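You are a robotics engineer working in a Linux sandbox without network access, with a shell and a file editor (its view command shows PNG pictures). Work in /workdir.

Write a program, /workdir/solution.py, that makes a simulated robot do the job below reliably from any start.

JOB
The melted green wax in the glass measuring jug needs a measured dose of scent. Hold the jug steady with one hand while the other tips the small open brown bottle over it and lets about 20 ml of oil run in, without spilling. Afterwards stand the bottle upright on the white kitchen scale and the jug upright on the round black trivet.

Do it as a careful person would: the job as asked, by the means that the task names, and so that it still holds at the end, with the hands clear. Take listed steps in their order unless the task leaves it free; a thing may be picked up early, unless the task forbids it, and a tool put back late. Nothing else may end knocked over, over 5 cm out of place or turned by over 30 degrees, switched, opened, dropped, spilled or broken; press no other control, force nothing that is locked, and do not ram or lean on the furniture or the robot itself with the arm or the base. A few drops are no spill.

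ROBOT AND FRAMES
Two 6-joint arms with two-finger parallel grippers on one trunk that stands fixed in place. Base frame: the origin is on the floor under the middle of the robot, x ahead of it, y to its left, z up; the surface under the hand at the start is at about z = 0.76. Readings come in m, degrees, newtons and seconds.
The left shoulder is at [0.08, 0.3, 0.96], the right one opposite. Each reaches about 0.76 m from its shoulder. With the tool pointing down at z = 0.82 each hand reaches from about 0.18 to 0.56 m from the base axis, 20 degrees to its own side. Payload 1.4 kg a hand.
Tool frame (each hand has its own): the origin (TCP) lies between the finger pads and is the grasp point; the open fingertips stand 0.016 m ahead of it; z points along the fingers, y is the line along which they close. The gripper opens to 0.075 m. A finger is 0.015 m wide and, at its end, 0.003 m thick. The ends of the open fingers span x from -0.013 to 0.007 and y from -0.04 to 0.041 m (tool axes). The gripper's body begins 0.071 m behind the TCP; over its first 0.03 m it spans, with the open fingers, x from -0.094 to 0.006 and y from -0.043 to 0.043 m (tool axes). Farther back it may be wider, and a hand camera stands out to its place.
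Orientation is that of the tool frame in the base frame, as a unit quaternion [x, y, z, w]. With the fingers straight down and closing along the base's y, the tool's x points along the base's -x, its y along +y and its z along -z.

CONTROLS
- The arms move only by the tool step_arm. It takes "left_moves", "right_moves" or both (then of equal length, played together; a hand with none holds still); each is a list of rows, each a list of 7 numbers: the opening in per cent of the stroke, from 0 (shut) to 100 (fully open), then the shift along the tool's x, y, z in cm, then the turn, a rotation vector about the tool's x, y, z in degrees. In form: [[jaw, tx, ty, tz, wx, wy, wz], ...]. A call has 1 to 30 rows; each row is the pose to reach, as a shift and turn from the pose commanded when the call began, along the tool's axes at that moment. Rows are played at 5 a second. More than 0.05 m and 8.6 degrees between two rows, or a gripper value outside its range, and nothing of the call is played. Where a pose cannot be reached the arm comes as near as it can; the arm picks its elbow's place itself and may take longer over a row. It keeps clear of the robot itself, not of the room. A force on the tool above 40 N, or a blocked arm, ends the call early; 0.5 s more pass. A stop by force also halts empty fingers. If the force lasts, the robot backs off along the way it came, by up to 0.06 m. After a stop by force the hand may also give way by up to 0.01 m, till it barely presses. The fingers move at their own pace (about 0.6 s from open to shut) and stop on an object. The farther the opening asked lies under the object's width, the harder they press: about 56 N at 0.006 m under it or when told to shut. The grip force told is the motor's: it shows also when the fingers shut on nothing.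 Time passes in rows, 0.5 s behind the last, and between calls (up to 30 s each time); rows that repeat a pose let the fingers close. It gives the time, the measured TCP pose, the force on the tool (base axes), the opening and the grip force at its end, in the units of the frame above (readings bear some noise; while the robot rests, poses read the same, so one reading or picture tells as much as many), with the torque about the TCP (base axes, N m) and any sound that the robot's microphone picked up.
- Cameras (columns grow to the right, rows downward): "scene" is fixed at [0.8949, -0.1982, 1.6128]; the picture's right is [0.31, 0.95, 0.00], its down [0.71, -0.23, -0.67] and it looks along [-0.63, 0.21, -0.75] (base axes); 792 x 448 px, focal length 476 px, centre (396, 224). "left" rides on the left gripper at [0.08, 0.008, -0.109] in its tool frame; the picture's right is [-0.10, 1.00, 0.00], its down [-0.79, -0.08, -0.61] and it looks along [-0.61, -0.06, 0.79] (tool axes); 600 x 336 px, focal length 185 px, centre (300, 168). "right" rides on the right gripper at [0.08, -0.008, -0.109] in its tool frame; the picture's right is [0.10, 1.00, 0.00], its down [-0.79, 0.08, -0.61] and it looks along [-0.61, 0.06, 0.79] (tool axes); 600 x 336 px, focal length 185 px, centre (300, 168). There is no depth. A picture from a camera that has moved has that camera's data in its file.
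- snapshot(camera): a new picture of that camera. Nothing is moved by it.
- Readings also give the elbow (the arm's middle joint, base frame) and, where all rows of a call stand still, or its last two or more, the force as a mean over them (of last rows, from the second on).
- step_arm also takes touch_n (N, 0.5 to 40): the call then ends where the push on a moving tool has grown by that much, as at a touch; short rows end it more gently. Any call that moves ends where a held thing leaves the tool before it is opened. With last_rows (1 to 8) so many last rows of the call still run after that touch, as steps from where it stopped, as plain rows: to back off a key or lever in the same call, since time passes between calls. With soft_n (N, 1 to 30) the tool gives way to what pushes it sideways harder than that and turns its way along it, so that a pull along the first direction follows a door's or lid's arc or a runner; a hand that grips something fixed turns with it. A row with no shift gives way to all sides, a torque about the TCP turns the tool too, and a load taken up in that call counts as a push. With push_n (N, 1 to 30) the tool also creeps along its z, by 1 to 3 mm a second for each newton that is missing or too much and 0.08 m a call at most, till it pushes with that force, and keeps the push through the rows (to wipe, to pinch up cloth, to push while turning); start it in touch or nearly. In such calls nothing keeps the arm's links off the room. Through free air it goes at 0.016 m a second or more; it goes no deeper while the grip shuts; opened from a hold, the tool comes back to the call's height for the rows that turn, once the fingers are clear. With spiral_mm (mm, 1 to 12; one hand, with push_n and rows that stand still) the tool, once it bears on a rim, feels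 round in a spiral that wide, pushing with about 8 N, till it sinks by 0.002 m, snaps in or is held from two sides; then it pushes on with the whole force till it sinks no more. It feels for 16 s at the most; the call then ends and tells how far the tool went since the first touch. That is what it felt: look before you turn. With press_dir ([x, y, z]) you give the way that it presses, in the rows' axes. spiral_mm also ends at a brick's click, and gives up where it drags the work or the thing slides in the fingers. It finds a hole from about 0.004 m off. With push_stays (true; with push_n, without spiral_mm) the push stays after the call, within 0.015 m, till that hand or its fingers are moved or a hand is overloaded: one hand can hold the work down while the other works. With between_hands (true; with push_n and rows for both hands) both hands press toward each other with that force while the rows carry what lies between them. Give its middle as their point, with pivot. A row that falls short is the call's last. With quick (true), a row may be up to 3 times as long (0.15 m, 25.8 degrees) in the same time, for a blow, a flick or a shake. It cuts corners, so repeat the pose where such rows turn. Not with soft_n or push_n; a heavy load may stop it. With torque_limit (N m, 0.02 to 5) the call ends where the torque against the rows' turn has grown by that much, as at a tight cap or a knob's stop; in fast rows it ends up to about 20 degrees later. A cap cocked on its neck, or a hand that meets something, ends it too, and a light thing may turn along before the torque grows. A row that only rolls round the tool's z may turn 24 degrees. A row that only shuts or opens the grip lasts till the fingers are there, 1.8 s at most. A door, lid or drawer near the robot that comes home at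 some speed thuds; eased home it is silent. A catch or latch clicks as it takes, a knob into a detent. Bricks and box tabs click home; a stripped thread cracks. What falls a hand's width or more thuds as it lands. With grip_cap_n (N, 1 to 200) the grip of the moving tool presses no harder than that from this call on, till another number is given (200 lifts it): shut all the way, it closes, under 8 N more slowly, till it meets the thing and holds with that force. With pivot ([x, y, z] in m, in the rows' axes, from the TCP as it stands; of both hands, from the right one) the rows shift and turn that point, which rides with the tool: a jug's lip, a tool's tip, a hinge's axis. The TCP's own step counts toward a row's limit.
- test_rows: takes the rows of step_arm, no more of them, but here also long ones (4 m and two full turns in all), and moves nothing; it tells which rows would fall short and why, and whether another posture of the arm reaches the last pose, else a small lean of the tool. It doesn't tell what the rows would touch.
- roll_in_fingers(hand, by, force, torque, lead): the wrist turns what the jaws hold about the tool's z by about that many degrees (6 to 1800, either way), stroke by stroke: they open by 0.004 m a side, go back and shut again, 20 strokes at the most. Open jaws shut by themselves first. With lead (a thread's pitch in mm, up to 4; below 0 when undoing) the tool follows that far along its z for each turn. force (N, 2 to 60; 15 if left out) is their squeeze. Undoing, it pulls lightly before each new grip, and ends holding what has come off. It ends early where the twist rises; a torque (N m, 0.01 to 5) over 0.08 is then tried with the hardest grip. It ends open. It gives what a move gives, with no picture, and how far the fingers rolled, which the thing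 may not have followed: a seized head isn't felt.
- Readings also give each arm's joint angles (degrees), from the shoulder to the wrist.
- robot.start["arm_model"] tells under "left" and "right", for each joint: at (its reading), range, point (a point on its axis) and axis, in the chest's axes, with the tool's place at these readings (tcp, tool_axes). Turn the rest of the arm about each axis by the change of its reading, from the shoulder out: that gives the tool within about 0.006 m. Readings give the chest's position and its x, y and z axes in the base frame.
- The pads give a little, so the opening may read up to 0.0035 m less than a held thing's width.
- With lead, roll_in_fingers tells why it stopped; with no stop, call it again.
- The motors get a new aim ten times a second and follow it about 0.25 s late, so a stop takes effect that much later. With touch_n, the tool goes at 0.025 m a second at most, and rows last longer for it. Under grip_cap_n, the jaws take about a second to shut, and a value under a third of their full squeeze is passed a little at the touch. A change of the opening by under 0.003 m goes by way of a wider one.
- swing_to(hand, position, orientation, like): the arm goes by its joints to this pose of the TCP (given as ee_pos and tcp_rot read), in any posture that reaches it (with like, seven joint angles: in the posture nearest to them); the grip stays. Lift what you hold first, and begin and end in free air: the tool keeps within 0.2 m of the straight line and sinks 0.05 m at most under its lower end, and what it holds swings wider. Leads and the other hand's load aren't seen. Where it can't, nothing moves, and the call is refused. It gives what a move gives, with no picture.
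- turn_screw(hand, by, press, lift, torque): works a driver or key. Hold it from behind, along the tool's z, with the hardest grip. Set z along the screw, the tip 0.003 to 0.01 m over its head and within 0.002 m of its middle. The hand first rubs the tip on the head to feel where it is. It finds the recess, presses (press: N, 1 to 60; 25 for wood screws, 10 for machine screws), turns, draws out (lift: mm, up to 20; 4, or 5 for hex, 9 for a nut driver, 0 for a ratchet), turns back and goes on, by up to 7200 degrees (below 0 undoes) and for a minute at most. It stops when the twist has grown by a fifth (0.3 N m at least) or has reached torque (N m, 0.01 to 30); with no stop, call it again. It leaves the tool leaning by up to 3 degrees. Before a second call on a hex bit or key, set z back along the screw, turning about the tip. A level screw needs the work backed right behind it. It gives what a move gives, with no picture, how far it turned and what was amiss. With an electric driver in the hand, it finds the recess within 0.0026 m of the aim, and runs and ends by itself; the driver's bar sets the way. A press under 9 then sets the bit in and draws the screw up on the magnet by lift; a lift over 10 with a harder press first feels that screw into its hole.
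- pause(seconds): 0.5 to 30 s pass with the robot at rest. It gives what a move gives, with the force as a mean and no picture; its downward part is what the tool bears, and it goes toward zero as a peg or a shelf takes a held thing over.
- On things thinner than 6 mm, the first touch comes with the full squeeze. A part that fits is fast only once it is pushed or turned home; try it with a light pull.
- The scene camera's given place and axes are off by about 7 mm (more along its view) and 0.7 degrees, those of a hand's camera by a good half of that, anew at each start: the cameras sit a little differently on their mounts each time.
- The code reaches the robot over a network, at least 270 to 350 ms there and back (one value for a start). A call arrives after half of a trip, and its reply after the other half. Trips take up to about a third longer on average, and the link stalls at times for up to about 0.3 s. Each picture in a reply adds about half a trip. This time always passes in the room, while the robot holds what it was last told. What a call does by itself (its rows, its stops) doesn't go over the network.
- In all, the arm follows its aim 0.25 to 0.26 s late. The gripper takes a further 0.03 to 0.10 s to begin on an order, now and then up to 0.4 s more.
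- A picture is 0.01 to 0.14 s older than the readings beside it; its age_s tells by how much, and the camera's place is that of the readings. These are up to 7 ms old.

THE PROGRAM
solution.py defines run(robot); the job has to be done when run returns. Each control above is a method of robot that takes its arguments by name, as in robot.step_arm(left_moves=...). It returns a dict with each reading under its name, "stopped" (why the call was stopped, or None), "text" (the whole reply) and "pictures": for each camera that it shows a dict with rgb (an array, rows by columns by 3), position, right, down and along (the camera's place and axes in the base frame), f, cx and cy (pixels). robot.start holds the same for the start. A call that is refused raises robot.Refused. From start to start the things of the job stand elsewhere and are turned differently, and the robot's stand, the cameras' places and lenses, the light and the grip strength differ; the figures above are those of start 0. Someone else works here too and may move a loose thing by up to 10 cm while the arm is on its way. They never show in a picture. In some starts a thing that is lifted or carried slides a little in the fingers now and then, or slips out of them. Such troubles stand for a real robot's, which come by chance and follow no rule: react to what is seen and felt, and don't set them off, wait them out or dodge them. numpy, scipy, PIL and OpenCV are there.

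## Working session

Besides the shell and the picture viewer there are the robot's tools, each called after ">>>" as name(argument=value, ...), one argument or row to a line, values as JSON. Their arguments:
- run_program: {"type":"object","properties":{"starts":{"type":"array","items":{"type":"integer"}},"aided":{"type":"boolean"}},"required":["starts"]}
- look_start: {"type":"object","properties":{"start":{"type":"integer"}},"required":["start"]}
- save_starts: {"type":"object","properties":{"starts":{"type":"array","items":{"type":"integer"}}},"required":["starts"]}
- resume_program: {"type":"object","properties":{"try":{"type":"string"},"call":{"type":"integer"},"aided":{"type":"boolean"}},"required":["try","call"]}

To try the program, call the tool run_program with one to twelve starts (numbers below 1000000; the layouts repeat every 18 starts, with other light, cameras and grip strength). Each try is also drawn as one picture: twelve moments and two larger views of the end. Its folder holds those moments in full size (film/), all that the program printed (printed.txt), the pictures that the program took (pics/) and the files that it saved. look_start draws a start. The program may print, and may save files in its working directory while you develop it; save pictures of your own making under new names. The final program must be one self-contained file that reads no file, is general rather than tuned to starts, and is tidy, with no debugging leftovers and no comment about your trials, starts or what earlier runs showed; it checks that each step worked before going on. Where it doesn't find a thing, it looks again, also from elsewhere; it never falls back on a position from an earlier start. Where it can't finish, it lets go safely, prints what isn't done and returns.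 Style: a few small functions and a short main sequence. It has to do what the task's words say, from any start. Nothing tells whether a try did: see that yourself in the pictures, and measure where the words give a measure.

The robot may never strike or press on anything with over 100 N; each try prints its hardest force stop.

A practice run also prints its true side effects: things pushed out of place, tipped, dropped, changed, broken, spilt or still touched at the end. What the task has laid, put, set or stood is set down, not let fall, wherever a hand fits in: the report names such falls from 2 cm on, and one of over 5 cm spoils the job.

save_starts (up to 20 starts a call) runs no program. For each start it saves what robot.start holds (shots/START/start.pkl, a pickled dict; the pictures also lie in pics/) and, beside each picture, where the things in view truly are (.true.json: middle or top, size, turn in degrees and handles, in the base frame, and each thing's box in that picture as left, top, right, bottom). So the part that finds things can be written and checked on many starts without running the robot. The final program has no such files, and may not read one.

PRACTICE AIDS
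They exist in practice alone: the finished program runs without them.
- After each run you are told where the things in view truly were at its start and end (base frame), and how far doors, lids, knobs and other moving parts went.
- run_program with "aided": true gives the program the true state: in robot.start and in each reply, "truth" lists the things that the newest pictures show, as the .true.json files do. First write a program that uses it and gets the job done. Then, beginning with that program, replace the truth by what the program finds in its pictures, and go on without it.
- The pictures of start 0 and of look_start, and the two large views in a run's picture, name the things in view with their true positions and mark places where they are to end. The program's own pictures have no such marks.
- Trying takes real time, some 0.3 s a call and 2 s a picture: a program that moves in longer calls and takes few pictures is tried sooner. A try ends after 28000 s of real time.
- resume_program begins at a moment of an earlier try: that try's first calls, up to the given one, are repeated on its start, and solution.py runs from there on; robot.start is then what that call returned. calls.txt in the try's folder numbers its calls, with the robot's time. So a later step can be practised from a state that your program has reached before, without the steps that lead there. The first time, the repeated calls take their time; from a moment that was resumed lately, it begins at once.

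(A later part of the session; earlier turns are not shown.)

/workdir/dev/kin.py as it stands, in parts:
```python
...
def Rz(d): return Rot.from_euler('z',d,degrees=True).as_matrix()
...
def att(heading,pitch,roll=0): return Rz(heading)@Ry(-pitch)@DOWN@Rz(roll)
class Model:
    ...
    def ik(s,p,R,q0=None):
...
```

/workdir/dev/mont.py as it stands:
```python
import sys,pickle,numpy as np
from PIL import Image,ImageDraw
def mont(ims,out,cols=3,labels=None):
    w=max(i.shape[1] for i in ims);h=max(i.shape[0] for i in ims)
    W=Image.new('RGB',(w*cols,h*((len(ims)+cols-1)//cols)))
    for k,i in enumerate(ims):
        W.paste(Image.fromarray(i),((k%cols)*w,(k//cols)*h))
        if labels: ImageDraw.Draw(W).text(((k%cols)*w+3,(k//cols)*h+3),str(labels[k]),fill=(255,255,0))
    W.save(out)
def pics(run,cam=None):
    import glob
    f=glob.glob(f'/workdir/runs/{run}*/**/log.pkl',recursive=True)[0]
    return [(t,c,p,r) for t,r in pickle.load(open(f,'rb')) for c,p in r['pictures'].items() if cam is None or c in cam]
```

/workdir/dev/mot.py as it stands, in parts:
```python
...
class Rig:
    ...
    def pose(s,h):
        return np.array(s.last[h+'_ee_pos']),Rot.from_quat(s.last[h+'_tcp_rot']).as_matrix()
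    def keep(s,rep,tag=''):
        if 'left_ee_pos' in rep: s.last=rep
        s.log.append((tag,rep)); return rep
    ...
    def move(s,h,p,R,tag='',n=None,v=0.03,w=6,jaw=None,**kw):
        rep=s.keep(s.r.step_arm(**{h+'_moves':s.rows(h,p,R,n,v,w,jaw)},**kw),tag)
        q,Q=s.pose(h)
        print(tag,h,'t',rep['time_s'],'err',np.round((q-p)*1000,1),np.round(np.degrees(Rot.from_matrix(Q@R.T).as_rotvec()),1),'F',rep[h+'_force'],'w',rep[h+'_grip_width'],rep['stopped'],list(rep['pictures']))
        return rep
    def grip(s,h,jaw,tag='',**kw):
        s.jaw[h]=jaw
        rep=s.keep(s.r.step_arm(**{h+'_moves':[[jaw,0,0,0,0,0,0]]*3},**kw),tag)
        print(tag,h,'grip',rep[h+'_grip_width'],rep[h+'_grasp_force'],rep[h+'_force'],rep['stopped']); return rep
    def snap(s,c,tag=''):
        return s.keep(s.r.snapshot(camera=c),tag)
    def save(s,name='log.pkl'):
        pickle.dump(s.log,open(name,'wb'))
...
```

>>> run_program(
  starts=[1],
  aided=true,
)

```text
start 1: the program ran to its end; ended at 34 s after 27 calls; force stops 0; side effects: scent is still touched; picture: runs/003_start1/film.png
truly, at the start (base frame, m): glass measuring jug middle [0.413, 0.156, 0.809], turned -84.0 degrees; fragrance oil bottle middle [0.462, -0.169, 0.816], turned 118.0 degrees; kitchen scale pan top [0.548, -0.3, 0.778], turned -90.0 degrees; trivet top [0.445, -0.03, 0.778], turned -90.0 degrees; kitchen scale tare button middle [0.444, -0.355, 0.779], slid to -0.0 (shut 0.0, open 0.002); kitchen scale middle [0.53, -0.3, 0.769], turned -90.0 degrees; lid middle [0.48, -0.45, 0.768], turned -90.0 degrees; trivet middle [0.445, -0.03, 0.769], turned -90.0 degrees; candle lighter middle [0.395, -0.67, 0.774], turned -90.0 degrees; lighter button middle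 [0.395, -0.643, 0.79], slid to -0.0 (shut 0.0, open 0.004); spoon middle [0.47, 0.62, 0.769], turned 5.0 degrees; craft stick middle [0.72, 0.435, 0.761], turned -92.0 degrees; craft stick middle [0.732, 0.424, 0.761], turned -91.0 degrees; craft stick middle [0.747, 0.441, 0.761], turned -90.0 degrees; candle wick middle [0.718, -0.066, 0.828]; spoon rest middle [0.725, -0.47, 0.774], turned -6.0 degrees
truly, at the end (base frame, m): glass measuring jug middle [0.413, 0.156, 0.809], turned -84.0 degrees; fragrance oil bottle middle [0.463, -0.17, 0.817], turned 118.0 degrees; kitchen scale pan top [0.548, -0.3, 0.778], turned -90.0 degrees; trivet top [0.445, -0.03, 0.778], turned -90.0 degrees; trivet middle [0.445, -0.03, 0.769], turned -90.0 degrees; kitchen scale middle [0.53, -0.3, 0.769], turned -90.0 degrees; kitchen scale tare button middle [0.444, -0.355, 0.779], slid to -0.0 (shut 0.0, open 0.002); candle wick middle [0.718, -0.066, 0.828]; lid middle [0.48, -0.45, 0.768], turned -90.0 degrees; wicked paper cup middle [0.746, -0.058, 0.804], turned -50.0 degrees; wicked paper cup middle [0.817, -0.149, 0.804], turned -65.0 degrees; polka dot tray middle [0.803, -0.029, 0.78], turned -112.0 degrees; candle wick middle [0.798, 0.006, 0.836]; wicked paper cup middle [0.787, 0.034, 0.804], turned -10.0 degrees; candle wick middle [0.847, -0.146, 0.842]; wicked paper cup middle [0.833, -0.059, 0.804], turned 35.0 degrees
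truly, parts that move: kitchen scale tare button slides from 0 (shut) to 2 (open) mm: -0 at the start, -0 to -0 on the way, -0 at the end; lighter button slides from 0 (shut) to 4 (open) mm: -0 at the start, -0 to -0 on the way, -0 at the end
up left t 1.1 err [-1.5  0.  -4.9] [ 0.   0.8 -0. ] F [-1.4, -0.4, -2.8] w 0.0752 None []
up right t 2.5 err [-1.2  0.  -7.1] [-0.   0.9 -0. ] F [-1.9, 0.8, -3.0] w 0.0752 None []
jug1 left t 4.4 err [1.5 1.2 7.5] [-0.4 -1.4  0.1] F [-7.7, 3.5, -2.5] w 0.0752 None []
jug2 left t 6.2 err [-0.4  0.6  0.6] [ 0.1  0.3 -0. ] F [-9.6, 4.2, -2.1] w 0.0752 None []
jug3 left t 10.0 err [-0.1 -1.9 -6.5] [ 0.9  1.  -0.2] F [5.4, -1.3, -0.3] w 0.0752 None []
jug4 left t 14.1 err [0.4 0.5 3.4] [-0.5 -0.2 -0.3] F [4.8, -1.0, 0.3] w 0.0752 None []
jug5 left t 16.1 err [-1.2  0.5  0.5] [0.  0.1 0.2] F [5.8, -0.8, -1.7] w 0.0752 None []
scale1 right t 18.5 err [-1.1  0.4 10.1] [-0.3 -0.5  0.2] F [-7.0, 0.5, -0.6] w 0.0752 None []
scale2 right t 20.4 err [3.8 1.5 1. ] [ 0.2 -0.7  0.1] F [-11.3, 0.7, -0.8] w 0.0752 None []
bot1 right t 23.0 err [ 0.6 -0.2 -5.3] [ 0.3  1.1 -0.1] F [2.6, -1.0, 0.3] w 0.0752 None []
bot2 right t 25.4 err [ 2.5 -1.4  6.5] [-0.2 -0.9 -0.2] F [0.1, -0.5, 4.2] w 0.0752 None []
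bot3 right t 27.2 err [-1.7  0.7 -1.4] [-0.1  0.1 -0.1] F [2.1, 1.2, 1.9] w 0.0752 None []
bot4 right t 29.0 err [-4.5 -0.7 -1.5] [-0.2  0.5 -0. ] F [-4.4, -0.7, 4.1] w 0.0752 None []
close right grip 0.0411 22.4 [-2.4, -0.7, 2.7] None
```

```bash
cd /workdir/dev; ls ../runs/003_start1 ../runs/003_start1/pics | head -60; python3 -c "
from mont import *
P=pics('003',['left','right'])[2:]
mont([p['rgb'] for t,c,p,r in P],'/tmp/a.png',3,[t for t,c,p,r in P])
"
```

```text
../runs/003_start1:
calls.txt
film
film.png
log.pkl
pics
printed.txt
solution.py

../runs/003_start1/pics:
000_left.json
000_left.png
000_right.json
000_right.png
000_scene.json
000_scene.png
004_left.json
004_left.png
007_left.json
007_left.png
009_left.json
009_left.png
012_left.json
012_left.png
014_left.json
014_left.png
016_right.json
016_right.png
019_right.json
019_right.png
021_right.json
021_right.png
023_right.json
023_right.png
026_right.json
026_right.png
028_right.json
028_right.png
029_scene.json
029_scene.png
031_right.json
031_right.png
```

View /tmp/a.png

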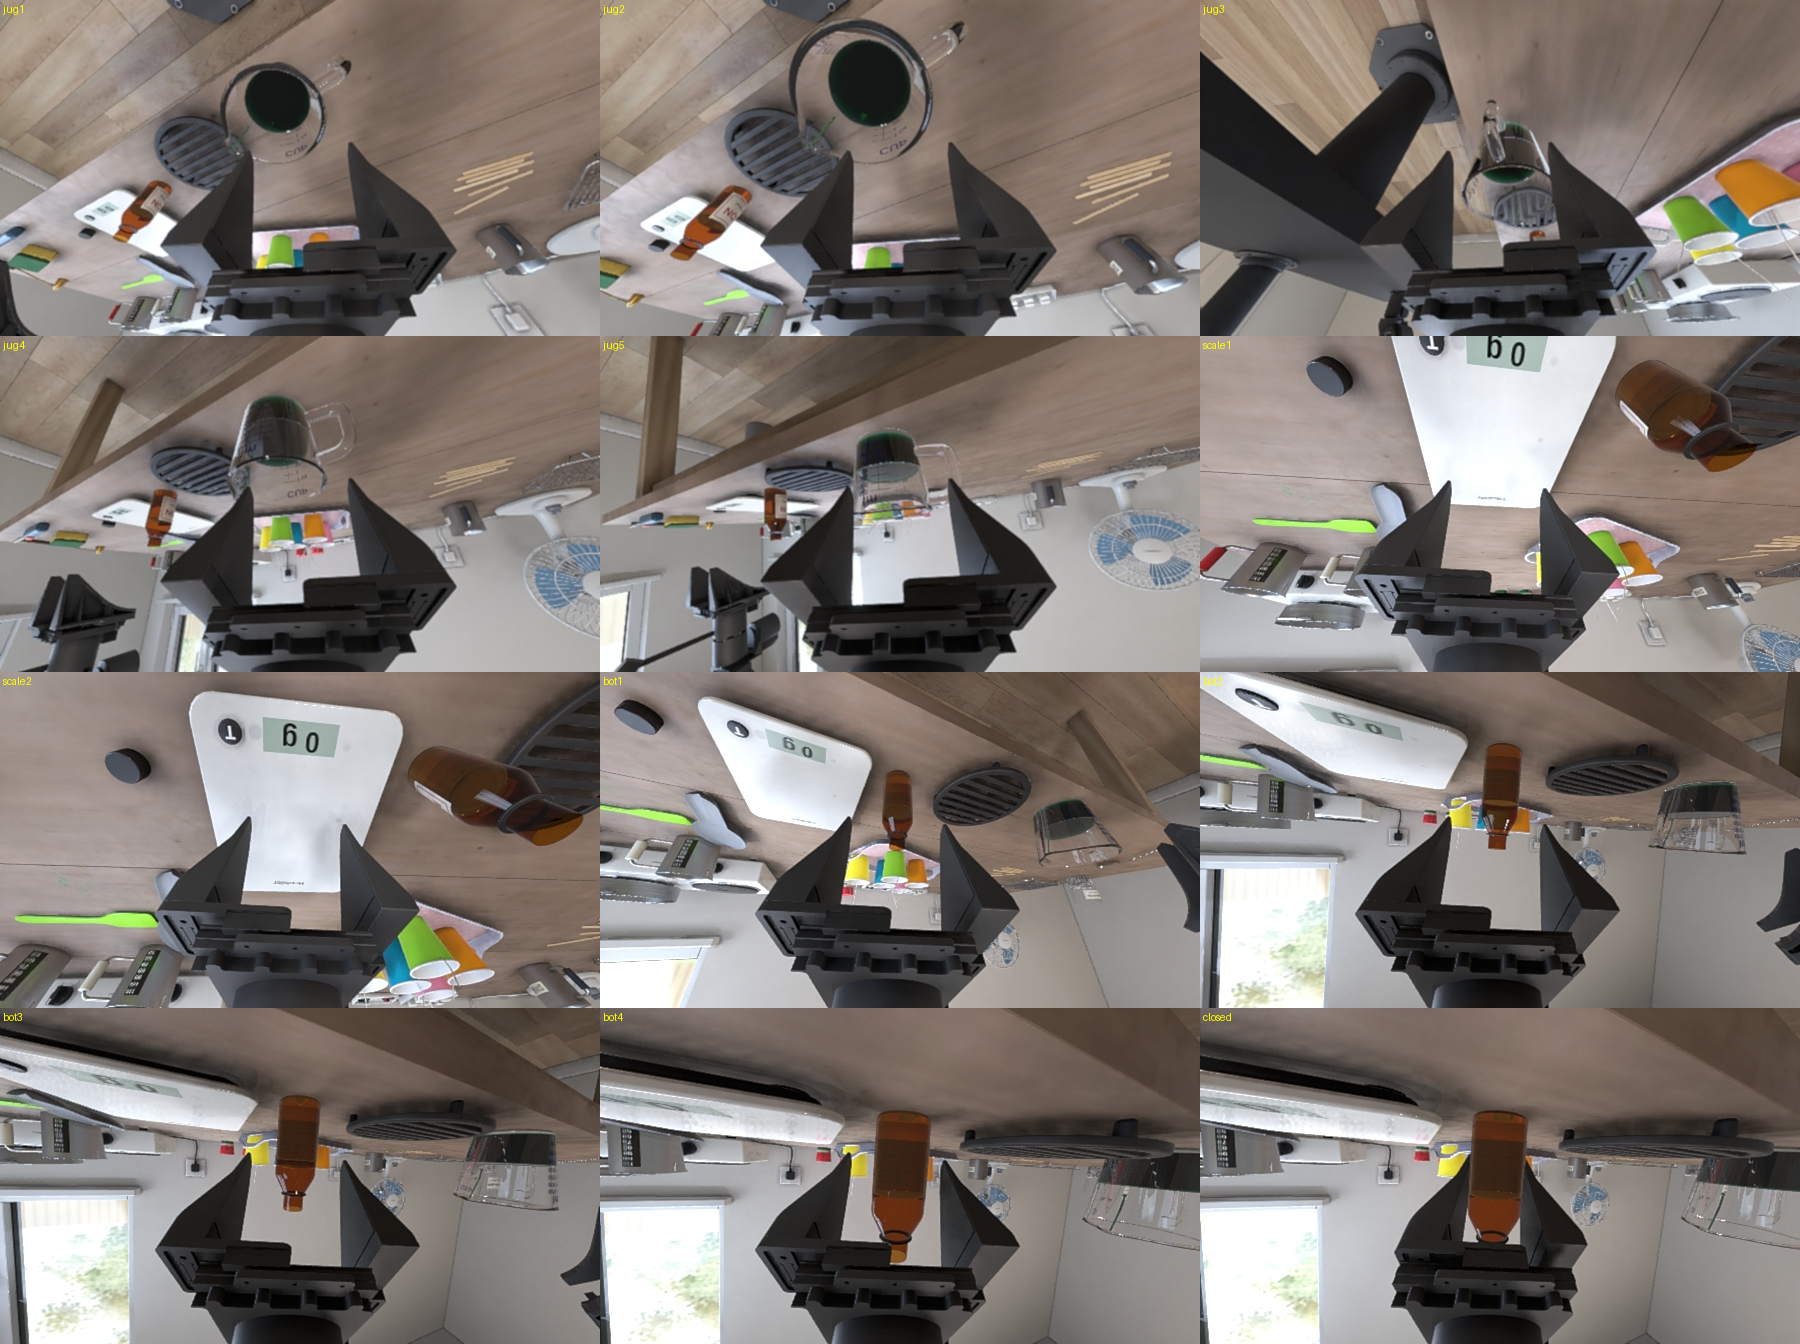

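```bash
cd /workdir/dev; cat > pourplan.py <<'EOF'
from kin import *
np.set_printoptions(precision=3,suppress=True,linewidth=200)
st=pickle.load(open('/workdir/shots/0/start.pkl','rb'))
M=Model(st,'right')
def pourpose(lip,hd,spin,th,a=60,L=0.058):
    d=Rz(hd+spin)[:,0]; T=Rot.from_rotvec(np.cross([0,0,1],d)*np.radians(th)).as_matrix()
    return lip-T@(np.array([0,0,L])+0.009*d),T@att(hd,a)
if __name__=='__main__':
  for a in (60,):
   for J in [(0.413,0.156),(0.40,0.05),(0.45,0.0),(0.35,0.0),(0.52,0.07)]:
    print(J)
    for spin in (0,30,45,60,75,90):
        row=[]
        for hd in range(-20,80,10):
            ms=[];q=None
            for th in (0,30,60,90):
                lip=np.array([*J,0.89+max(0,60-th)/60*0.09])-0.015*Rz(hd+spin)[:,0]
                q,m=M.ik(*pourpose(lip,hd,spin,th,a),q); ms.append(m)
            row.append(int(min(ms)))
        print('  spin',spin,row)
EOF
python3 pourplan.py
```

```text
(0.413, 0.156)
  spin 0 [-99, -99, -99, -99, -99, -99, -99, -99, -99, -99]
  spin 30 [-99, -99, -99, -99, -99, -99, -99, -99, -99, -99]
  spin 45 [-99, -99, -99, -99, -99, -99, -99, -99, -99, 35]
  spin 60 [-99, -99, -99, -99, -99, -99, -99, 26, 32, 41]
  spin 75 [-99, -99, -99, -99, -99, 14, 22, 32, 33, 28]
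  spin 90 [-99, -99, -99, 2, 13, 25, 22, 19, 17, 16]
(0.4, 0.05)
  spin 0 [-99, -99, -99, -99, -99, -99, -99, -99, -99, -99]
  spin 30 [-99, -99, -99, -99, -99, -99, -99, -20, 2, 18]
  spin 45 [-99, -99, -99, -99, -99, -99, 4, 25, 36, 39]
  spin 60 [-99, -99, -99, -99, -6, 23, 24, 29, 36, 37]
  spin 75 [-99, -99, -99, 1, 11, 17, 26, 36, 30, 26]
  spin 90 [-99, -99, -58, 7, 10, 6, 4, 2, 0, 0]
(0.45, 0.0)
  spin 0 [-99, -99, -99, -99, -99, -99, -99, -99, -99, -99]
  spin 30 [-99, -99, -99, -99, -99, -99, -99, -2, 14, 29]
  spin 45 [-99, -99, -99, -99, -99, 0, 21, 36, 39, 44]
  spin 60 [-99, -99, -99, -13, 18, 24, 28, 35, 39, 30]
  spin 75 [-99, -99, -7, 11, 16, 25, 35, 31, 27, 23]
  spin 90 [-99, -99, 5, 11, 8, 5, 3, 1, 1, 1]
(0.35, 0.0)
  spin 0 [6, 0, -4, -9, -13, -15, -17, -17, -16, -13]
  spin 30 [-99, -99, -99, -29, -20, -12, -3, 6, 17, 28]
  spin 45 [-99, -99, -35, -21, -10, 2, 17, 33, 36, 39]
  spin 60 [-99, -41, -25, -10, 7, 24, 24, 27, 34, 38]
  spin 75 [-49, -33, -17, 7, 10, 15, 24, 29, 20, 15]
  spin 90 [-52, -45, -38, 2, -2, -5, -9, -11, -13, -13]
(0.52, 0.07)
  spin 0 [-99, -99, -99, -99, -99, -99, -99, -99, -99, -99]
  spin 30 [-99, -99, -99, -99, -99, -99, -99, -99, -99, -99]
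  spin 45 [-99, -99, -99, -99, -99, -99, -99, -99, 39, 44]
  spin 60 [-99, -99, -99, -99, -99, 16, 28, 35, 39, 30]
  spin 75 [-99, -99, -99, 11, 16, 25, 36, 31, 27, 24]
  spin 90 [-99, -99, 6, 17, 26, 23, 21, 19, 19, 19]
```

```bash
cd /workdir/dev; python3 -c "
from mont import *
import cv2
P={t:p['rgb'] for t,c,p,r in pics('003',['left','right'])}
def cr(t,x,y,w,k): return cv2.resize(cv2.convertScaleAbs(P[t][y:y+w,x:x+w],alpha=1.4),None,fx=k,fy=k,interpolation=cv2.INTER_CUBIC)
mont([cr('jug2',180,0,200,3),cr('jug5',235,70,150,4),cr('jug4',220,45,150,4),cr('bot3',225,70,150,4),cr('bot4',200,80,200,3),cr('scale2',400,20,200,3)],'/tmp/a.png',3)
"
```

```text
(no output)
```

View /tmp/a.png

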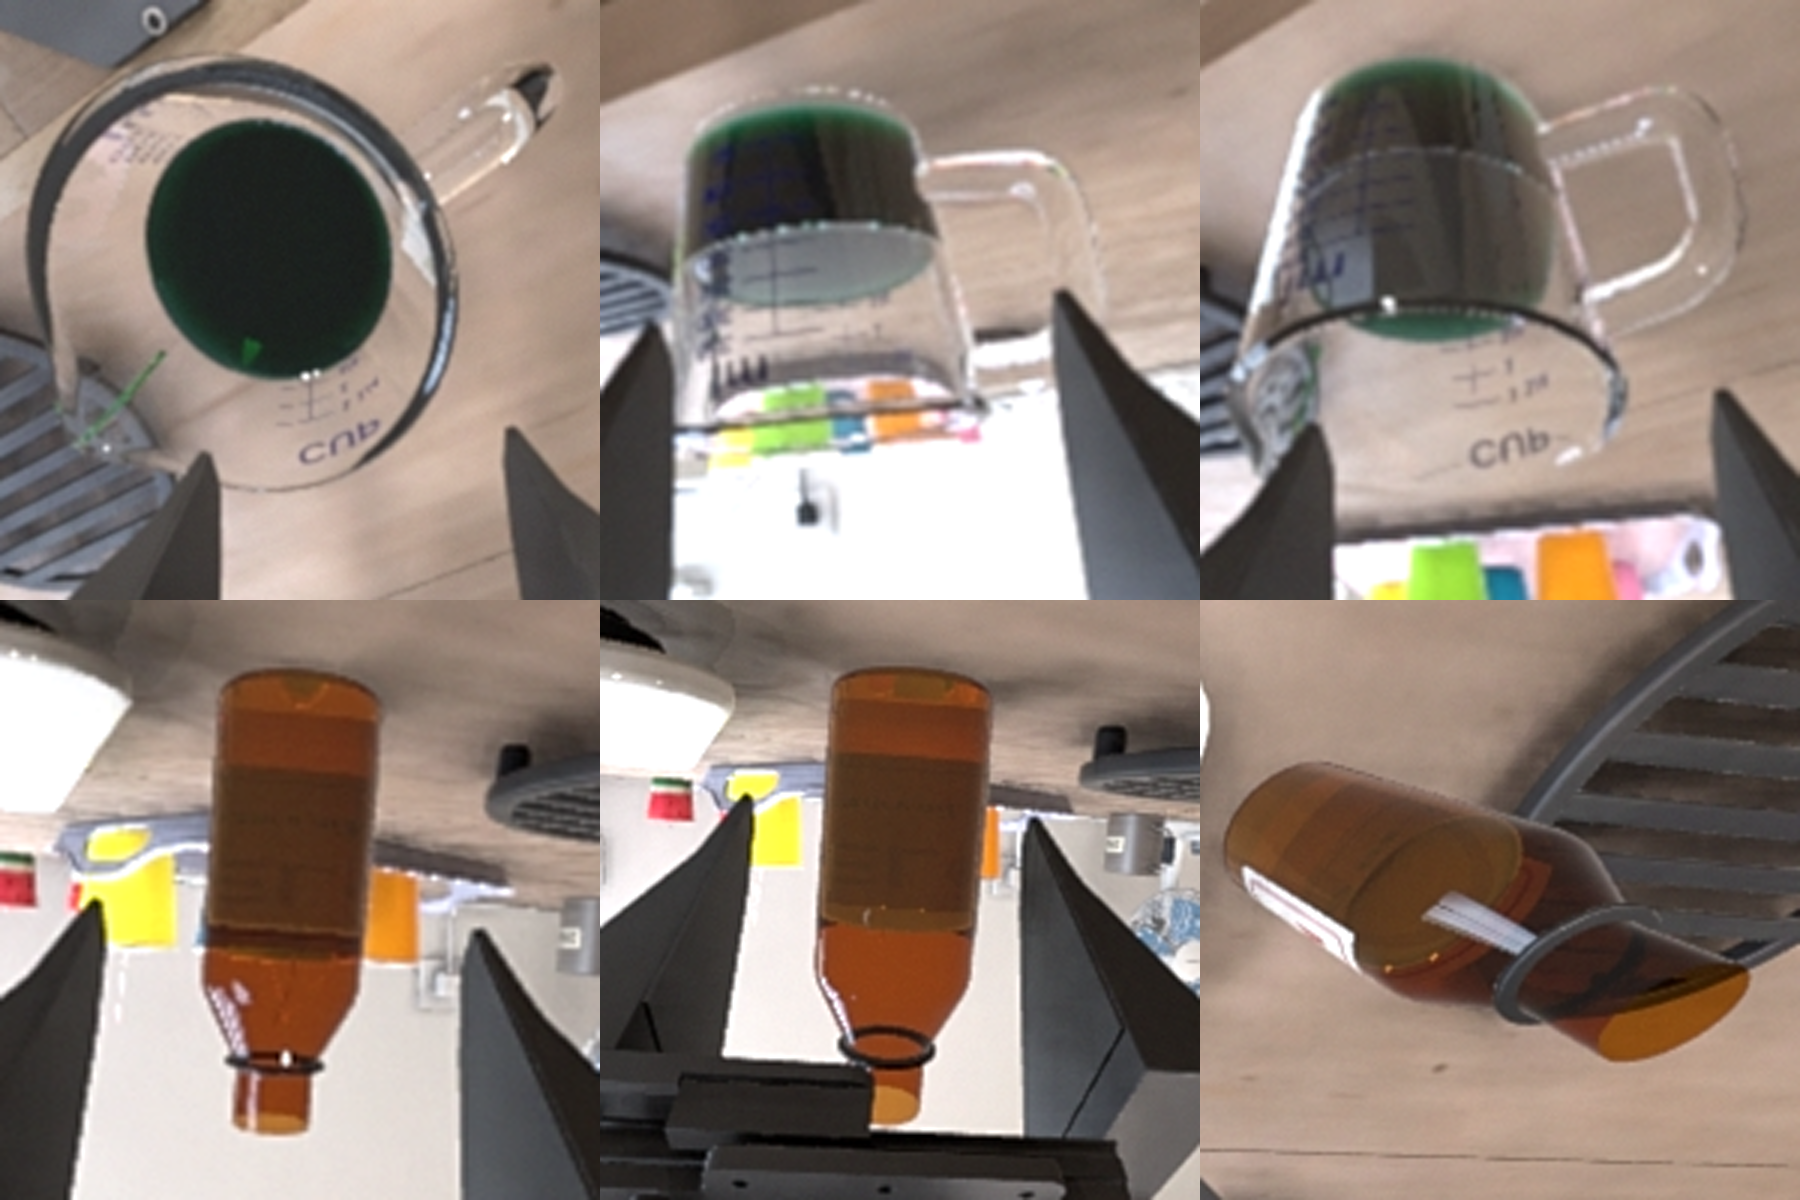

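```bash
cd /workdir && cat > /workdir/solution.py <<'EOF'
import sys; sys.path.insert(0,'/workdir/dev')
from mot import *
from pourplan import pourpose
def run(robot):
    g=Rig(robot); g.keep(robot.start,'start')
    def view(h,p,R,tag):
        g.move(h,p,R,tag); g.snap(h,tag)
    def weigh(tag):
        S=np.array([0.548,-0.3,0.778])
        g.move('right',S+[0,0,0.08],att(0,60),'over')
        g.move('right',S+[0,0,0.07],att(0,60),'over')
        g.move('right',S+[0,0,0.052],att(0,60),'down',n=6); g.snap('right',tag+'0')
        g.grip('right',100,'open'); g.keep(robot.pause(seconds=1)); g.snap('right',tag); g.snap('scene',tag)
        g.grip('right',0,'close'); g.move('right',S+[0,0,0.09],att(0,60),'lift')
    try:
        p,R=g.pose('left'); rep=g.move('left',p+[0,0,0.05],R,'up')
        p,R=g.pose('right'); g.move('right',p+[0,0,0.05],R,'up')
        B=np.array([0.462,-0.169,0.76])
        g.move('right',B+[-0.08,-0.03,0.15],att(18,40),'bot1')
        g.move('right',B+[-0.05,-0.016,0.08],att(18,60),'bot3')
        g.move('right',B+[0,0,0.055],att(18,60),'bot4')
        g.grip('right',0,'close',grip_cap_n=40)
        g.move('right',B+[0,0,0.10],att(18,60),'lift')
        weigh('w1')
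        A=np.array([0.4146,0.1406,0.76]); hd=np.array([np.cos(np.radians(96)),np.sin(np.radians(96)),0])
        G=A+0.075*hd+[0,0,0.075]; R=att(-84,25)
        view('left',G-0.07*R[:,2],R,'pre')
        view('left',G,R,'at')
        g.grip('left',0,'close'); g.snap('left','held'); g.snap('scene','held')
        g.move('left',G+[0,0,0.03],R,'lift');g.snap('left','lifted'); g.snap('scene','lifted')
        g.move('left',G+[0,-0.1,0.04],R,'carry');g.snap('left','carried'); g.snap('scene','carried')
        J=A+[0,-0.1,0.04]
        d=Rz(115)[:,0]
        g.move('right',np.array([0.50,-0.12,0.92]),att(55,60),'go')
        for th in (30,60,68,72,74,76,78,80,82,84,86):
            lip=J+[0,0,0.13+max(0,60-th)/60*0.05]-(0.015+max(0,60-th)/60*0.06)*d
            g.move('right',*pourpose(lip,55,60,th),f'th{th}')
            if th>60:
                g.snap('left',f'th{th}'); g.snap('scene',f'th{th}')
                if th in (72,80): g.snap('right',f'th{th}')
        g.move('right',*pourpose(J+[0,0,0.14]-0.015*d,55,60,55),'back')
        g.snap('left','after');g.snap('scene','after')
        g.move('right',np.array([0.50,-0.12,0.92]),att(55,60),'go')
        weigh('w2')
    finally:
        g.save()
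EOF
```

```text
(no output)
```

>>> run_program(
  starts=[1],
  aided=true,
)

```text
start 1: the program ran to its end; ended at 91 s after 76 calls; force stops 0; side effects: scent is still touched; jug is still touched; picture: runs/004_start1/film.png
truly, at the start (base frame, m): glass measuring jug middle [0.413, 0.156, 0.809], turned -84.0 degrees; fragrance oil bottle middle [0.462, -0.169, 0.816], turned 118.0 degrees; kitchen scale pan top [0.548, -0.3, 0.778], turned -90.0 degrees; trivet top [0.445, -0.03, 0.778], turned -90.0 degrees; kitchen scale tare button middle [0.444, -0.355, 0.779], slid to -0.0 (shut 0.0, open 0.002); kitchen scale middle [0.53, -0.3, 0.769], turned -90.0 degrees; lid middle [0.48, -0.45, 0.768], turned -90.0 degrees; trivet middle [0.445, -0.03, 0.769], turned -90.0 degrees; candle lighter middle [0.395, -0.67, 0.774], turned -90.0 degrees; lighter button middle [0.395, -0.643, 0.79], slid to -0.0 (shut 0.0, open 0.004); spoon middle [0.47, 0.62, 0.769], turned 5.0 degrees; craft stick middle [0.72, 0.435, 0.761], turned -92.0 degrees; craft stick middle [0.732, 0.424, 0.761], turned -91.0 degrees; craft stick middle [0.747, 0.441, 0.761], turned -90.0 degrees; candle wick middle [0.718, -0.066, 0.828]; spoon rest middle [0.725, -0.47, 0.774], turned -6.0 degrees
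truly, at the end (base frame, m): glass measuring jug middle [0.41, 0.076, 0.844], turned -85.0 degrees; fragrance oil bottle middle [0.546, -0.304, 0.836], turned 106.0 degrees; kitchen scale pan top [0.548, -0.3, 0.778], turned -90.0 degrees; trivet top [0.445, -0.03, 0.778], turned -90.0 degrees; kitchen scale middle [0.53, -0.3, 0.769], turned -90.0 degrees; kitchen scale tare button middle [0.444, -0.355, 0.779], slid to -0.0 (shut 0.0, open 0.002); lid middle [0.48, -0.45, 0.768], turned -90.0 degrees; trivet middle [0.445, -0.03, 0.769], turned -90.0 degrees; spoon rest middle [0.725, -0.47, 0.774], turned -6.0 degrees; candle wick middle [0.718, -0.066, 0.828]; wicked paper cup middle [0.817, -0.149, 0.804], turned -65.0 degrees; wicked paper cup middle [0.746, -0.058, 0.804], turned -50.0 degrees; candle wick middle [0.847, -0.146, 0.842]; candle lighter middle [0.395, -0.67, 0.774], turned -90.0 degrees; lighter button middle [0.395, -0.643, 0.79], slid to -0.0 (shut 0.0, open 0.004); silicone spatula middle [0.74, -0.625, 0.764], turned -90.0 degrees
truly, parts that move: kitchen scale tare button slides from 0 (shut) to 2 (open) mm: -0 at the start, -0 to -0 on the way, -0 at the end; lighter button slides from 0 (shut) to 4 (open) mm: -0 at the start, -0 to -0 on the way, -0 at the end
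1. ] [ 0.4  0.7 -0.3] F [-4.9, 1.0, -2.2] w 0.0407 None []
down right t 17.9 err [ 4.  -0.8  2.7] [ 0.1 -0.3 -0.2] F [-3.7, 0.0, 2.2] w 0.0407 None []
open right grip 0.0745 0.1 [-1.2, 0.4, 0.8] None
close right grip 0.0405 38.6 [-0.5, -1.0, -0.5] None
lift right t 26.7 err [ -6.5  -0.3 -14.8] [0.  2.3 0. ] F [0.7, -0.6, -5.9] w 0.0405 None []
pre left t 30.6 err [3.2 2.3 2.4] [ 0.3 -0.6  0.3] F [-0.6, -0.5, -1.1] w 0.0752 None []
at left t 32.5 err [ 0.3 -3.1  5. ] [-0.3 -0.7 -0.2] F [1.1, 1.3, 1.4] w 0.0752 None []
close left grip 0.0116 57.2 [-0.9, 0.5, 1.5] None
lift left t 37.2 err [-13.6   4.5 -20.8] [1.5 3.3 0. ] F [-2.3, -0.2, -7.3] w 0.0116 None []
carry left t 40.0 err [-1.6  6.3  7.9] [ 1.1 -0.3 -0.3] F [-7.8, 2.2, -4.8] w 0.0116 None []
go right t 43.9 err [-0.1 -4.   2.8] [-1.1 -0.7 -1.1] F [0.1, -0.7, -4.0] w 0.0405 None []
th30 right t 45.7 err [-0.9 -1.8  2.9] [ 0.2 -0.4  1.2] F [-6.0, -4.3, -1.9] w 0.04 None []
th60 right t 47.8 err [2.5 0.2 5.2] [ 0.6 -0.9 -0.3] F [-2.7, -5.4, -0.7] w 0.04 None []
th68 right t 49.0 err [ 0.8 -0.  -0.9] [0.3 0.2 0.1] F [-1.5, -3.9, -0.2] w 0.04 None []
th72 right t 51.3 err [-0.2 -2.9 -1.3] [-0.4  0.2 -0.4] F [-3.9, -7.9, -0.8] w 0.04 None []
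th74 right t 54.2 err [ 0.9 -2.6  0.1] [-0.3  0.1 -0.5] F [-3.9, -8.0, -1.5] w 0.04 None []
th76 right t 56.4 err [ 1.5 -2.6  2. ] [-0.4 -0.3 -0.3] F [-1.0, -4.0, 0.5] w 0.04 None []
th78 right t 58.7 err [ 1.8 -1.3  1.5] [ 0.3 -0.4 -0.4] F [-0.7, -6.5, 0.8] w 0.04 None []
th80 right t 61.1 err [ 0.5 -1.7  1.9] [ 0.7 -0.5 -0.9] F [0.7, -5.9, 0.5] w 0.04 None []
th82 right t 64.0 err [ 1.2 -0.8  3.1] [ 0.1 -0.8 -0.5] F [-0.5, -8.2, 0.5] w 0.04 None []
th84 right t 66.2 err [ 1.1 -0.7  2.5] [ 0.6 -0.1 -0.1] F [-0.8, -8.5, 1.2] w 0.04 None []
th86 right t 68.5 err [ 0.9 -0.6  3.2] [ 0.1 -0.6 -0.3] F [-0.8, -8.9, 2.0] w 0.04 None []
back right t 71.5 err [ -5.9   8.8 -16.1] [-3.3  1.6  2.8] F [3.9, 3.5, -1.1] w 0.0402 None []
go right t 75.4 err [-7.4  4.6 -7.7] [0.9 1.6 0.3] F [-4.6, 0.1, -0.5] w 0.0402 None []
over right t 78.3 err [ 3.2  6.7 -1.9] [1.2 0.7 0.9] F [-5.0, 1.4, -1.0] w 0.0398 None []
over right t 79.6 err [3.8 1.  5.1] [ 0.5 -0.7 -0.2] F [2.4, 0.6, -0.2] w 0.0398 None []
down right t 81.7 err [ 9.7 -1.6 15.4] [ 0.1 -3.3 -0.2] F [-4.2, 0.5, 3.5] w 0.0398 None []
open right grip 0.0749 0.1 [1.3, -0.5, 0.3] None
close right grip 0.0402 34.4 [-0.7, -0.6, 1.0] None
lift right t 90.7 err [ -8.1  -1.2 -19.9] [-0.3  2.5 -0.2] F [2.9, -1.4, -2.6] w 0.0402 None []
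```

```bash
cd /workdir/dev; python3 -c "
from mont import *
import cv2
P=pics('004',['left','right'])[2:]
P=[x for x in P if x[0] in ('w10','w1','pre','at','held','lifted','th72','th80','th86','after','w2')]
print([(t,c) for t,c,p,r in P])
mont([p['rgb'] for t,c,p,r in P if (t,c)!=('th72','right')],'/tmp/a.png',3,[t for t,c,p,r in P if (t,c)!=('th72','right')])
P=pics('004',['scene'])[1:]
mont([cv2.resize(p['rgb'][130:400,200:560],None,fx=1.25,fy=1.25) for t,c,p,r in P if t not in('held','carried')],'/tmp/b.png',4,[t for t,c,p,r in P if t not in('held','carried')])
"
```

```text
[('w10', 'right'), ('w1', 'right'), ('pre', 'left'), ('at', 'left'), ('held', 'left'), ('lifted', 'left'), ('th72', 'left'), ('th72', 'right'), ('th80', 'left'), ('th80', 'right'), ('th86', 'left'), ('after', 'left'), ('w2', 'right')]
```

View /tmp/a.png

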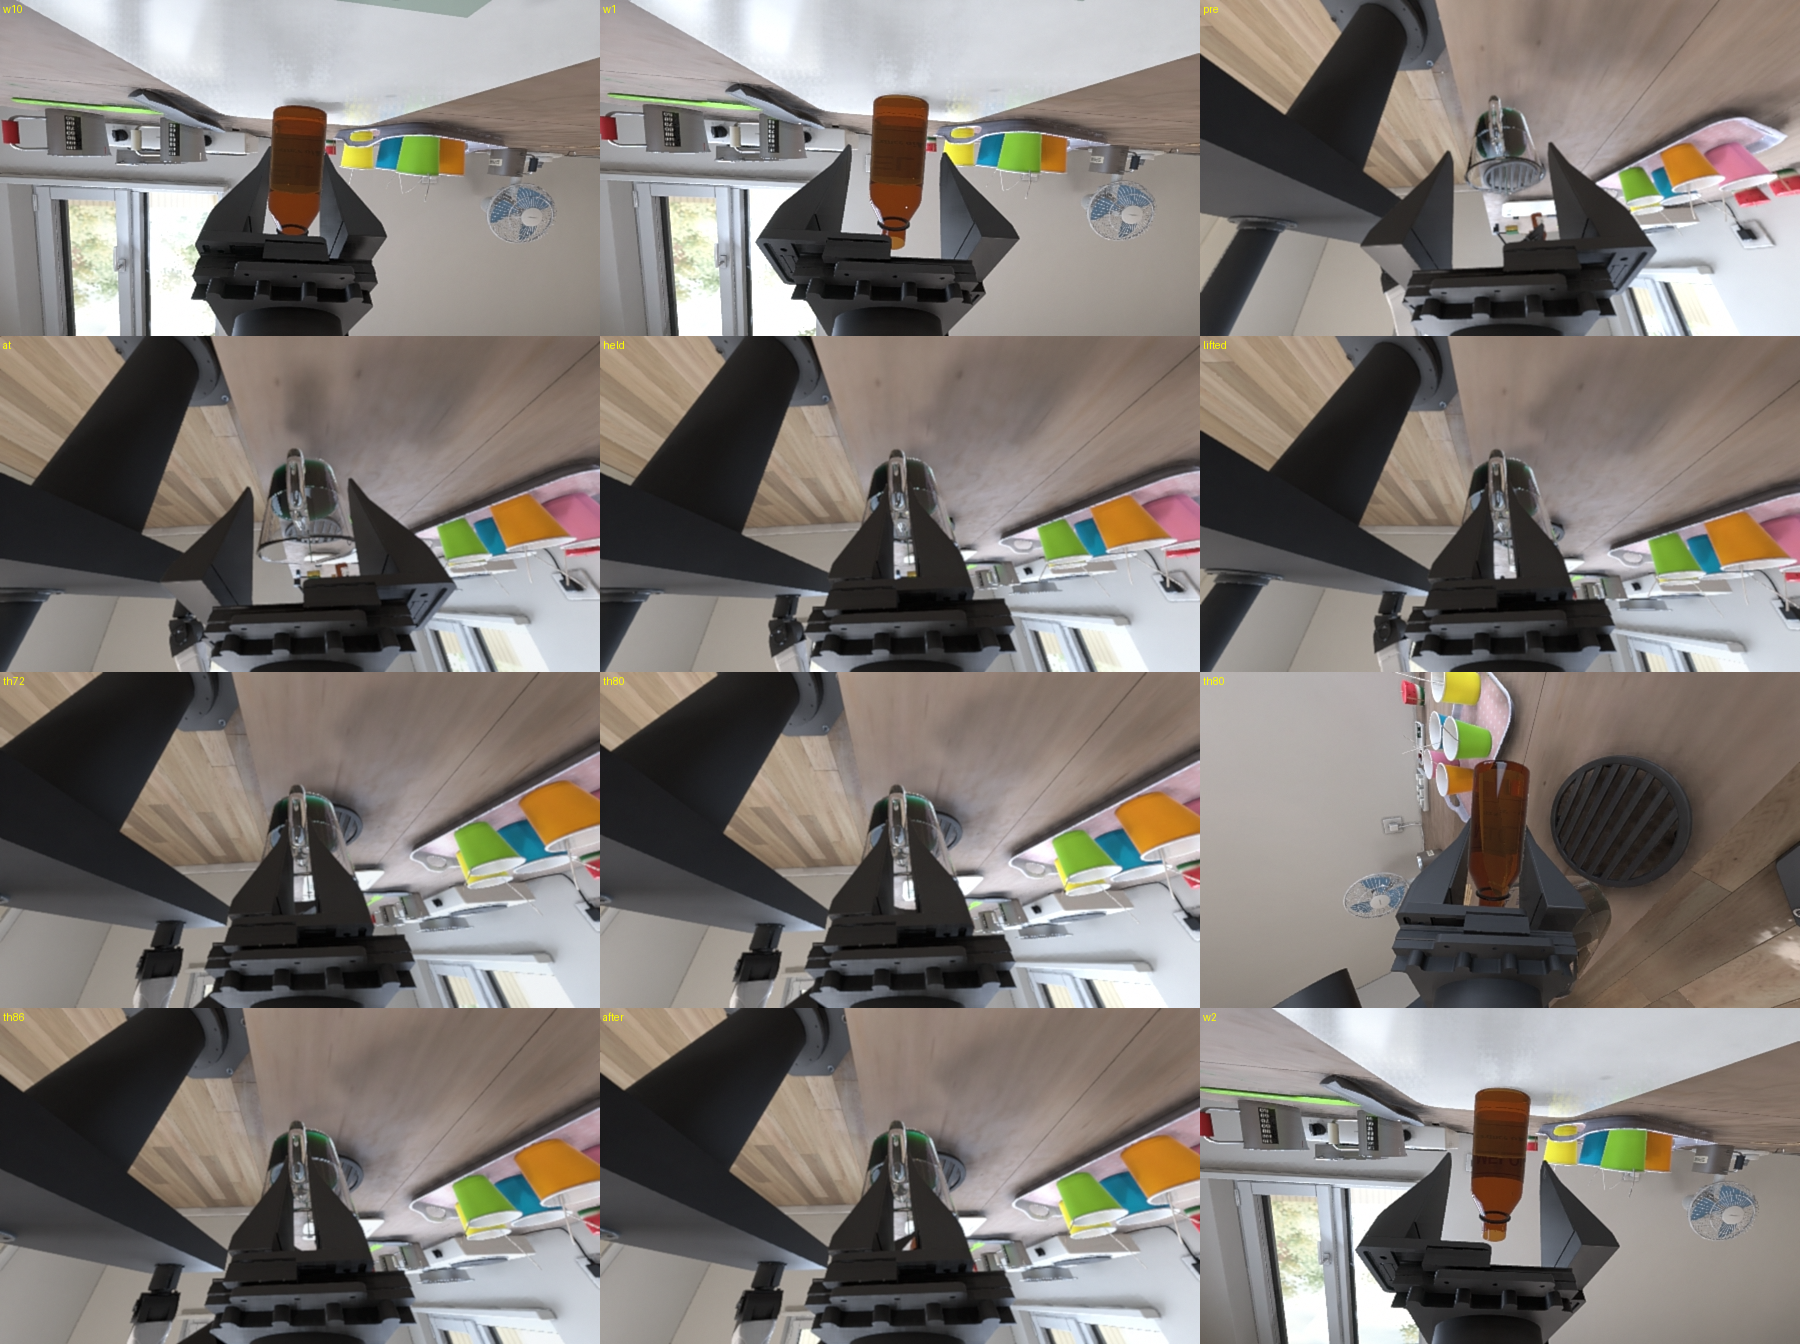

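View /tmp/b.png

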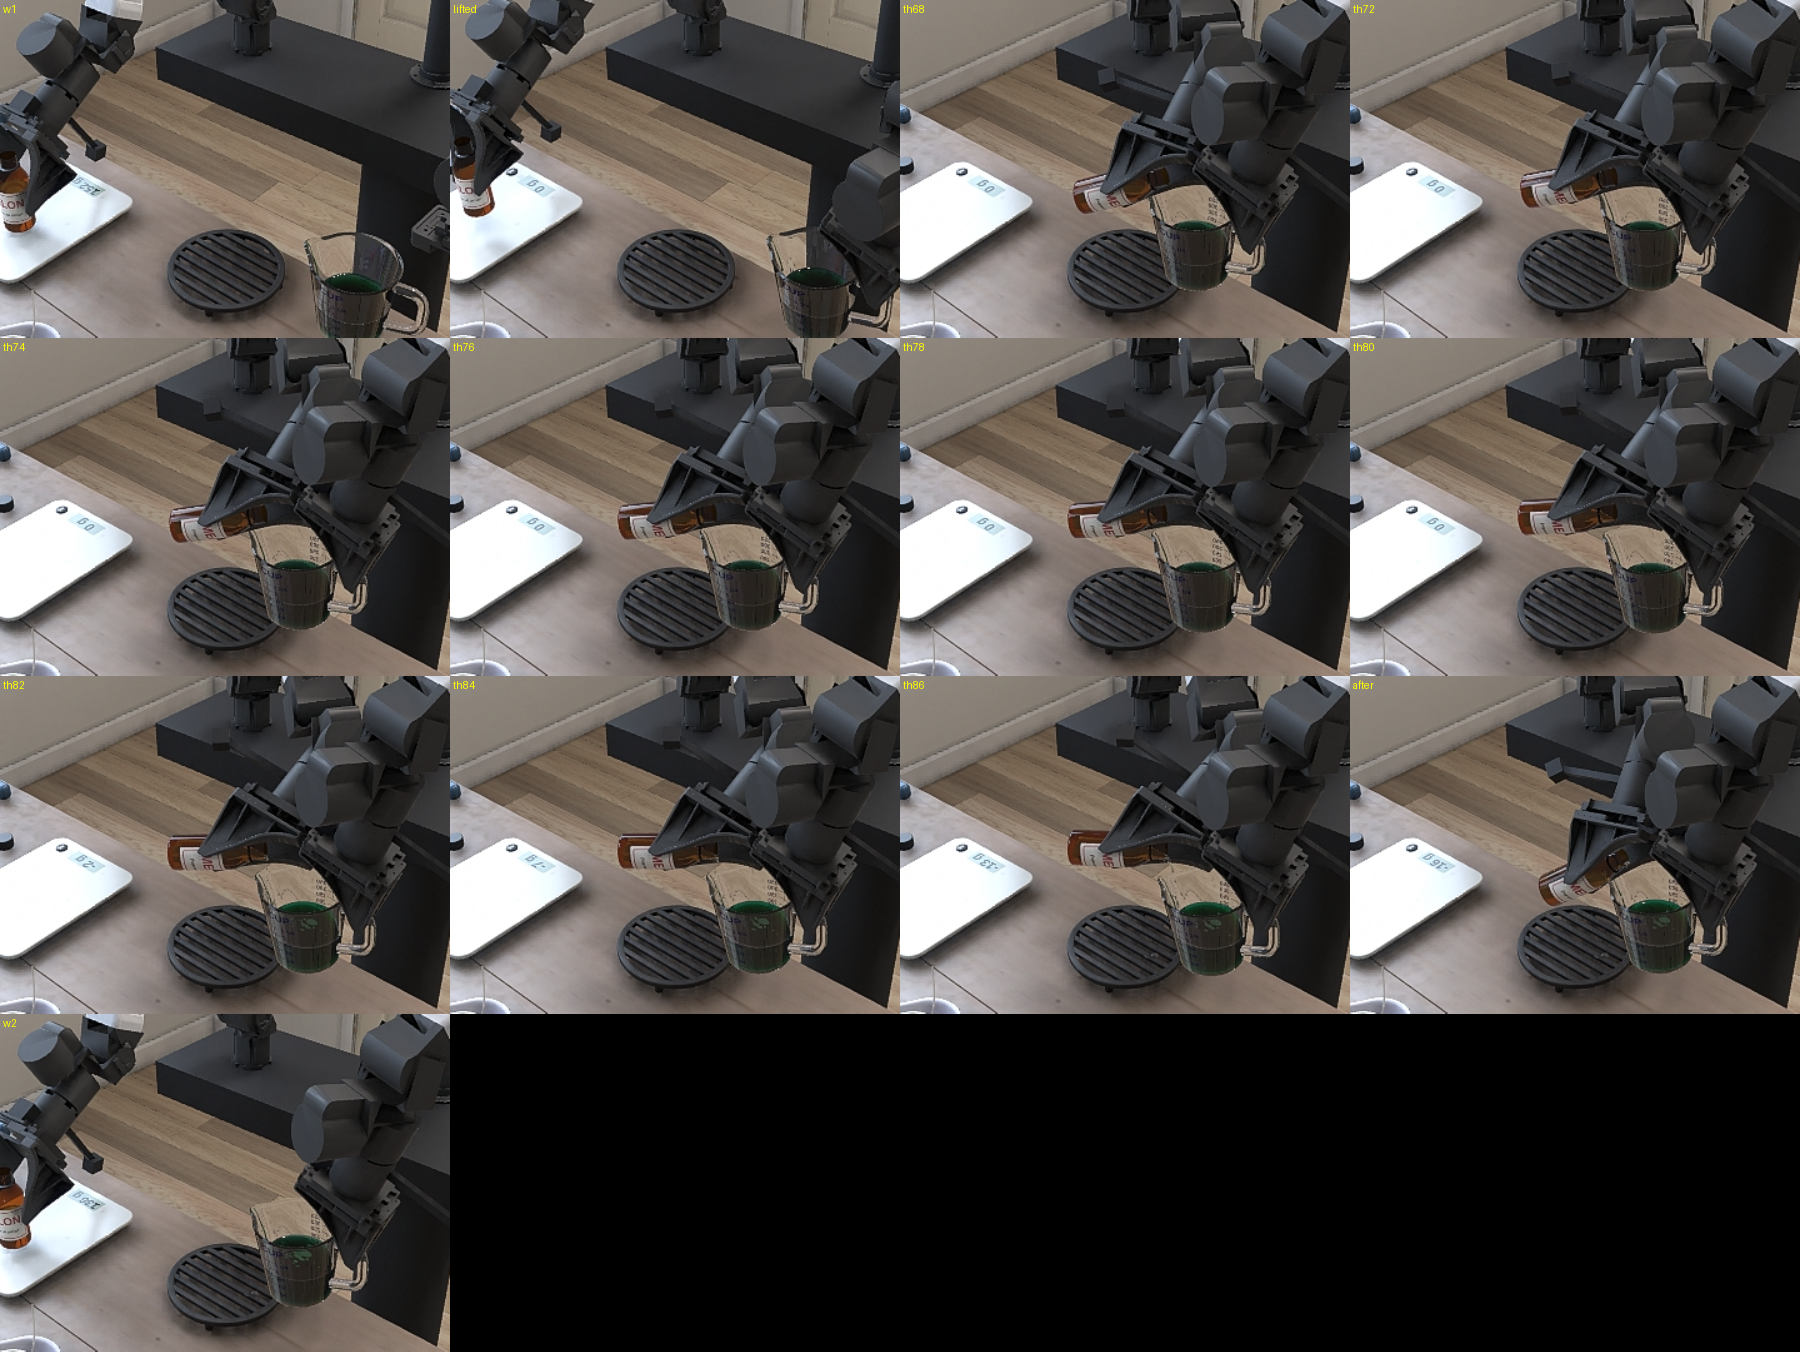

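```bash
cd /workdir/dev
python3 -c "
from mont import *
import cv2
P=[x for x in pics('004',['scene']) if x[0] in('th80','th82','th84','th86','after','w2')]
mont([cv2.resize(cv2.convertScaleAbs(p['rgb'][250:375,370:500],alpha=1.5),None,fx=4,fy=4,interpolation=cv2.INTER_CUBIC) for t,c,p,r in P],'/tmp/b.png',3,[t for t,c,p,r in P])
for t,c,p,r in P:
    print(t,[(x['name'],x['centre'],x.get('tilt'),x.get('yaw')) for x in r['truth'] if x['name'] in('glass measuring jug','fragrance oil bottle')])
print([x for x in P[2][3]['truth'] if x['name'] in('glass measuring jug','fragrance oil bottle')])
"
```

```text
th80 [('glass measuring jug', [0.41, 0.082, 0.845], 5, -84.0), ('fragrance oil bottle', [0.454, -0.032, 0.92], 78, -163.0)]
th82 [('glass measuring jug', [0.41, 0.086, 0.844], 6, -84.0), ('fragrance oil bottle', [0.455, -0.031, 0.923], 81, -161.0)]
th84 [('glass measuring jug', [0.408, 0.087, 0.843], 6, -84.0), ('fragrance oil bottle', [0.455, -0.031, 0.924], 82, -159.0)]
th86 [('glass measuring jug', [0.408, 0.09, 0.841], 7, -84.0), ('fragrance oil bottle', [0.455, -0.03, 0.927], 85, -156.0)]
after [('glass measuring jug', [0.405, 0.086, 0.841], 7, -85.0), ('fragrance oil bottle', [0.441, -0.017, 0.889], 56, -177.0)]
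w2 [('glass measuring jug', [0.41, 0.076, 0.844], 5, -85.0), ('fragrance oil bottle', [0.566, -0.302, 0.834], 0, 106.0)]
[{'name': 'glass measuring jug', 'centre': [0.408, 0.087, 0.843], 'size': [0.145, 0.104, 0.099], 'yaw': -84.0, 'tilt': 6, 'foot_top_z': [0.786, 0.9]}, {'name': 'fragrance oil bottle', 'centre': [0.455, -0.031, 0.924], 'size': [0.042, 0.042, 0.113], 'yaw': -159.0, 'tilt': 82, 'foot_top_z': [0.887, 0.962]}]
```

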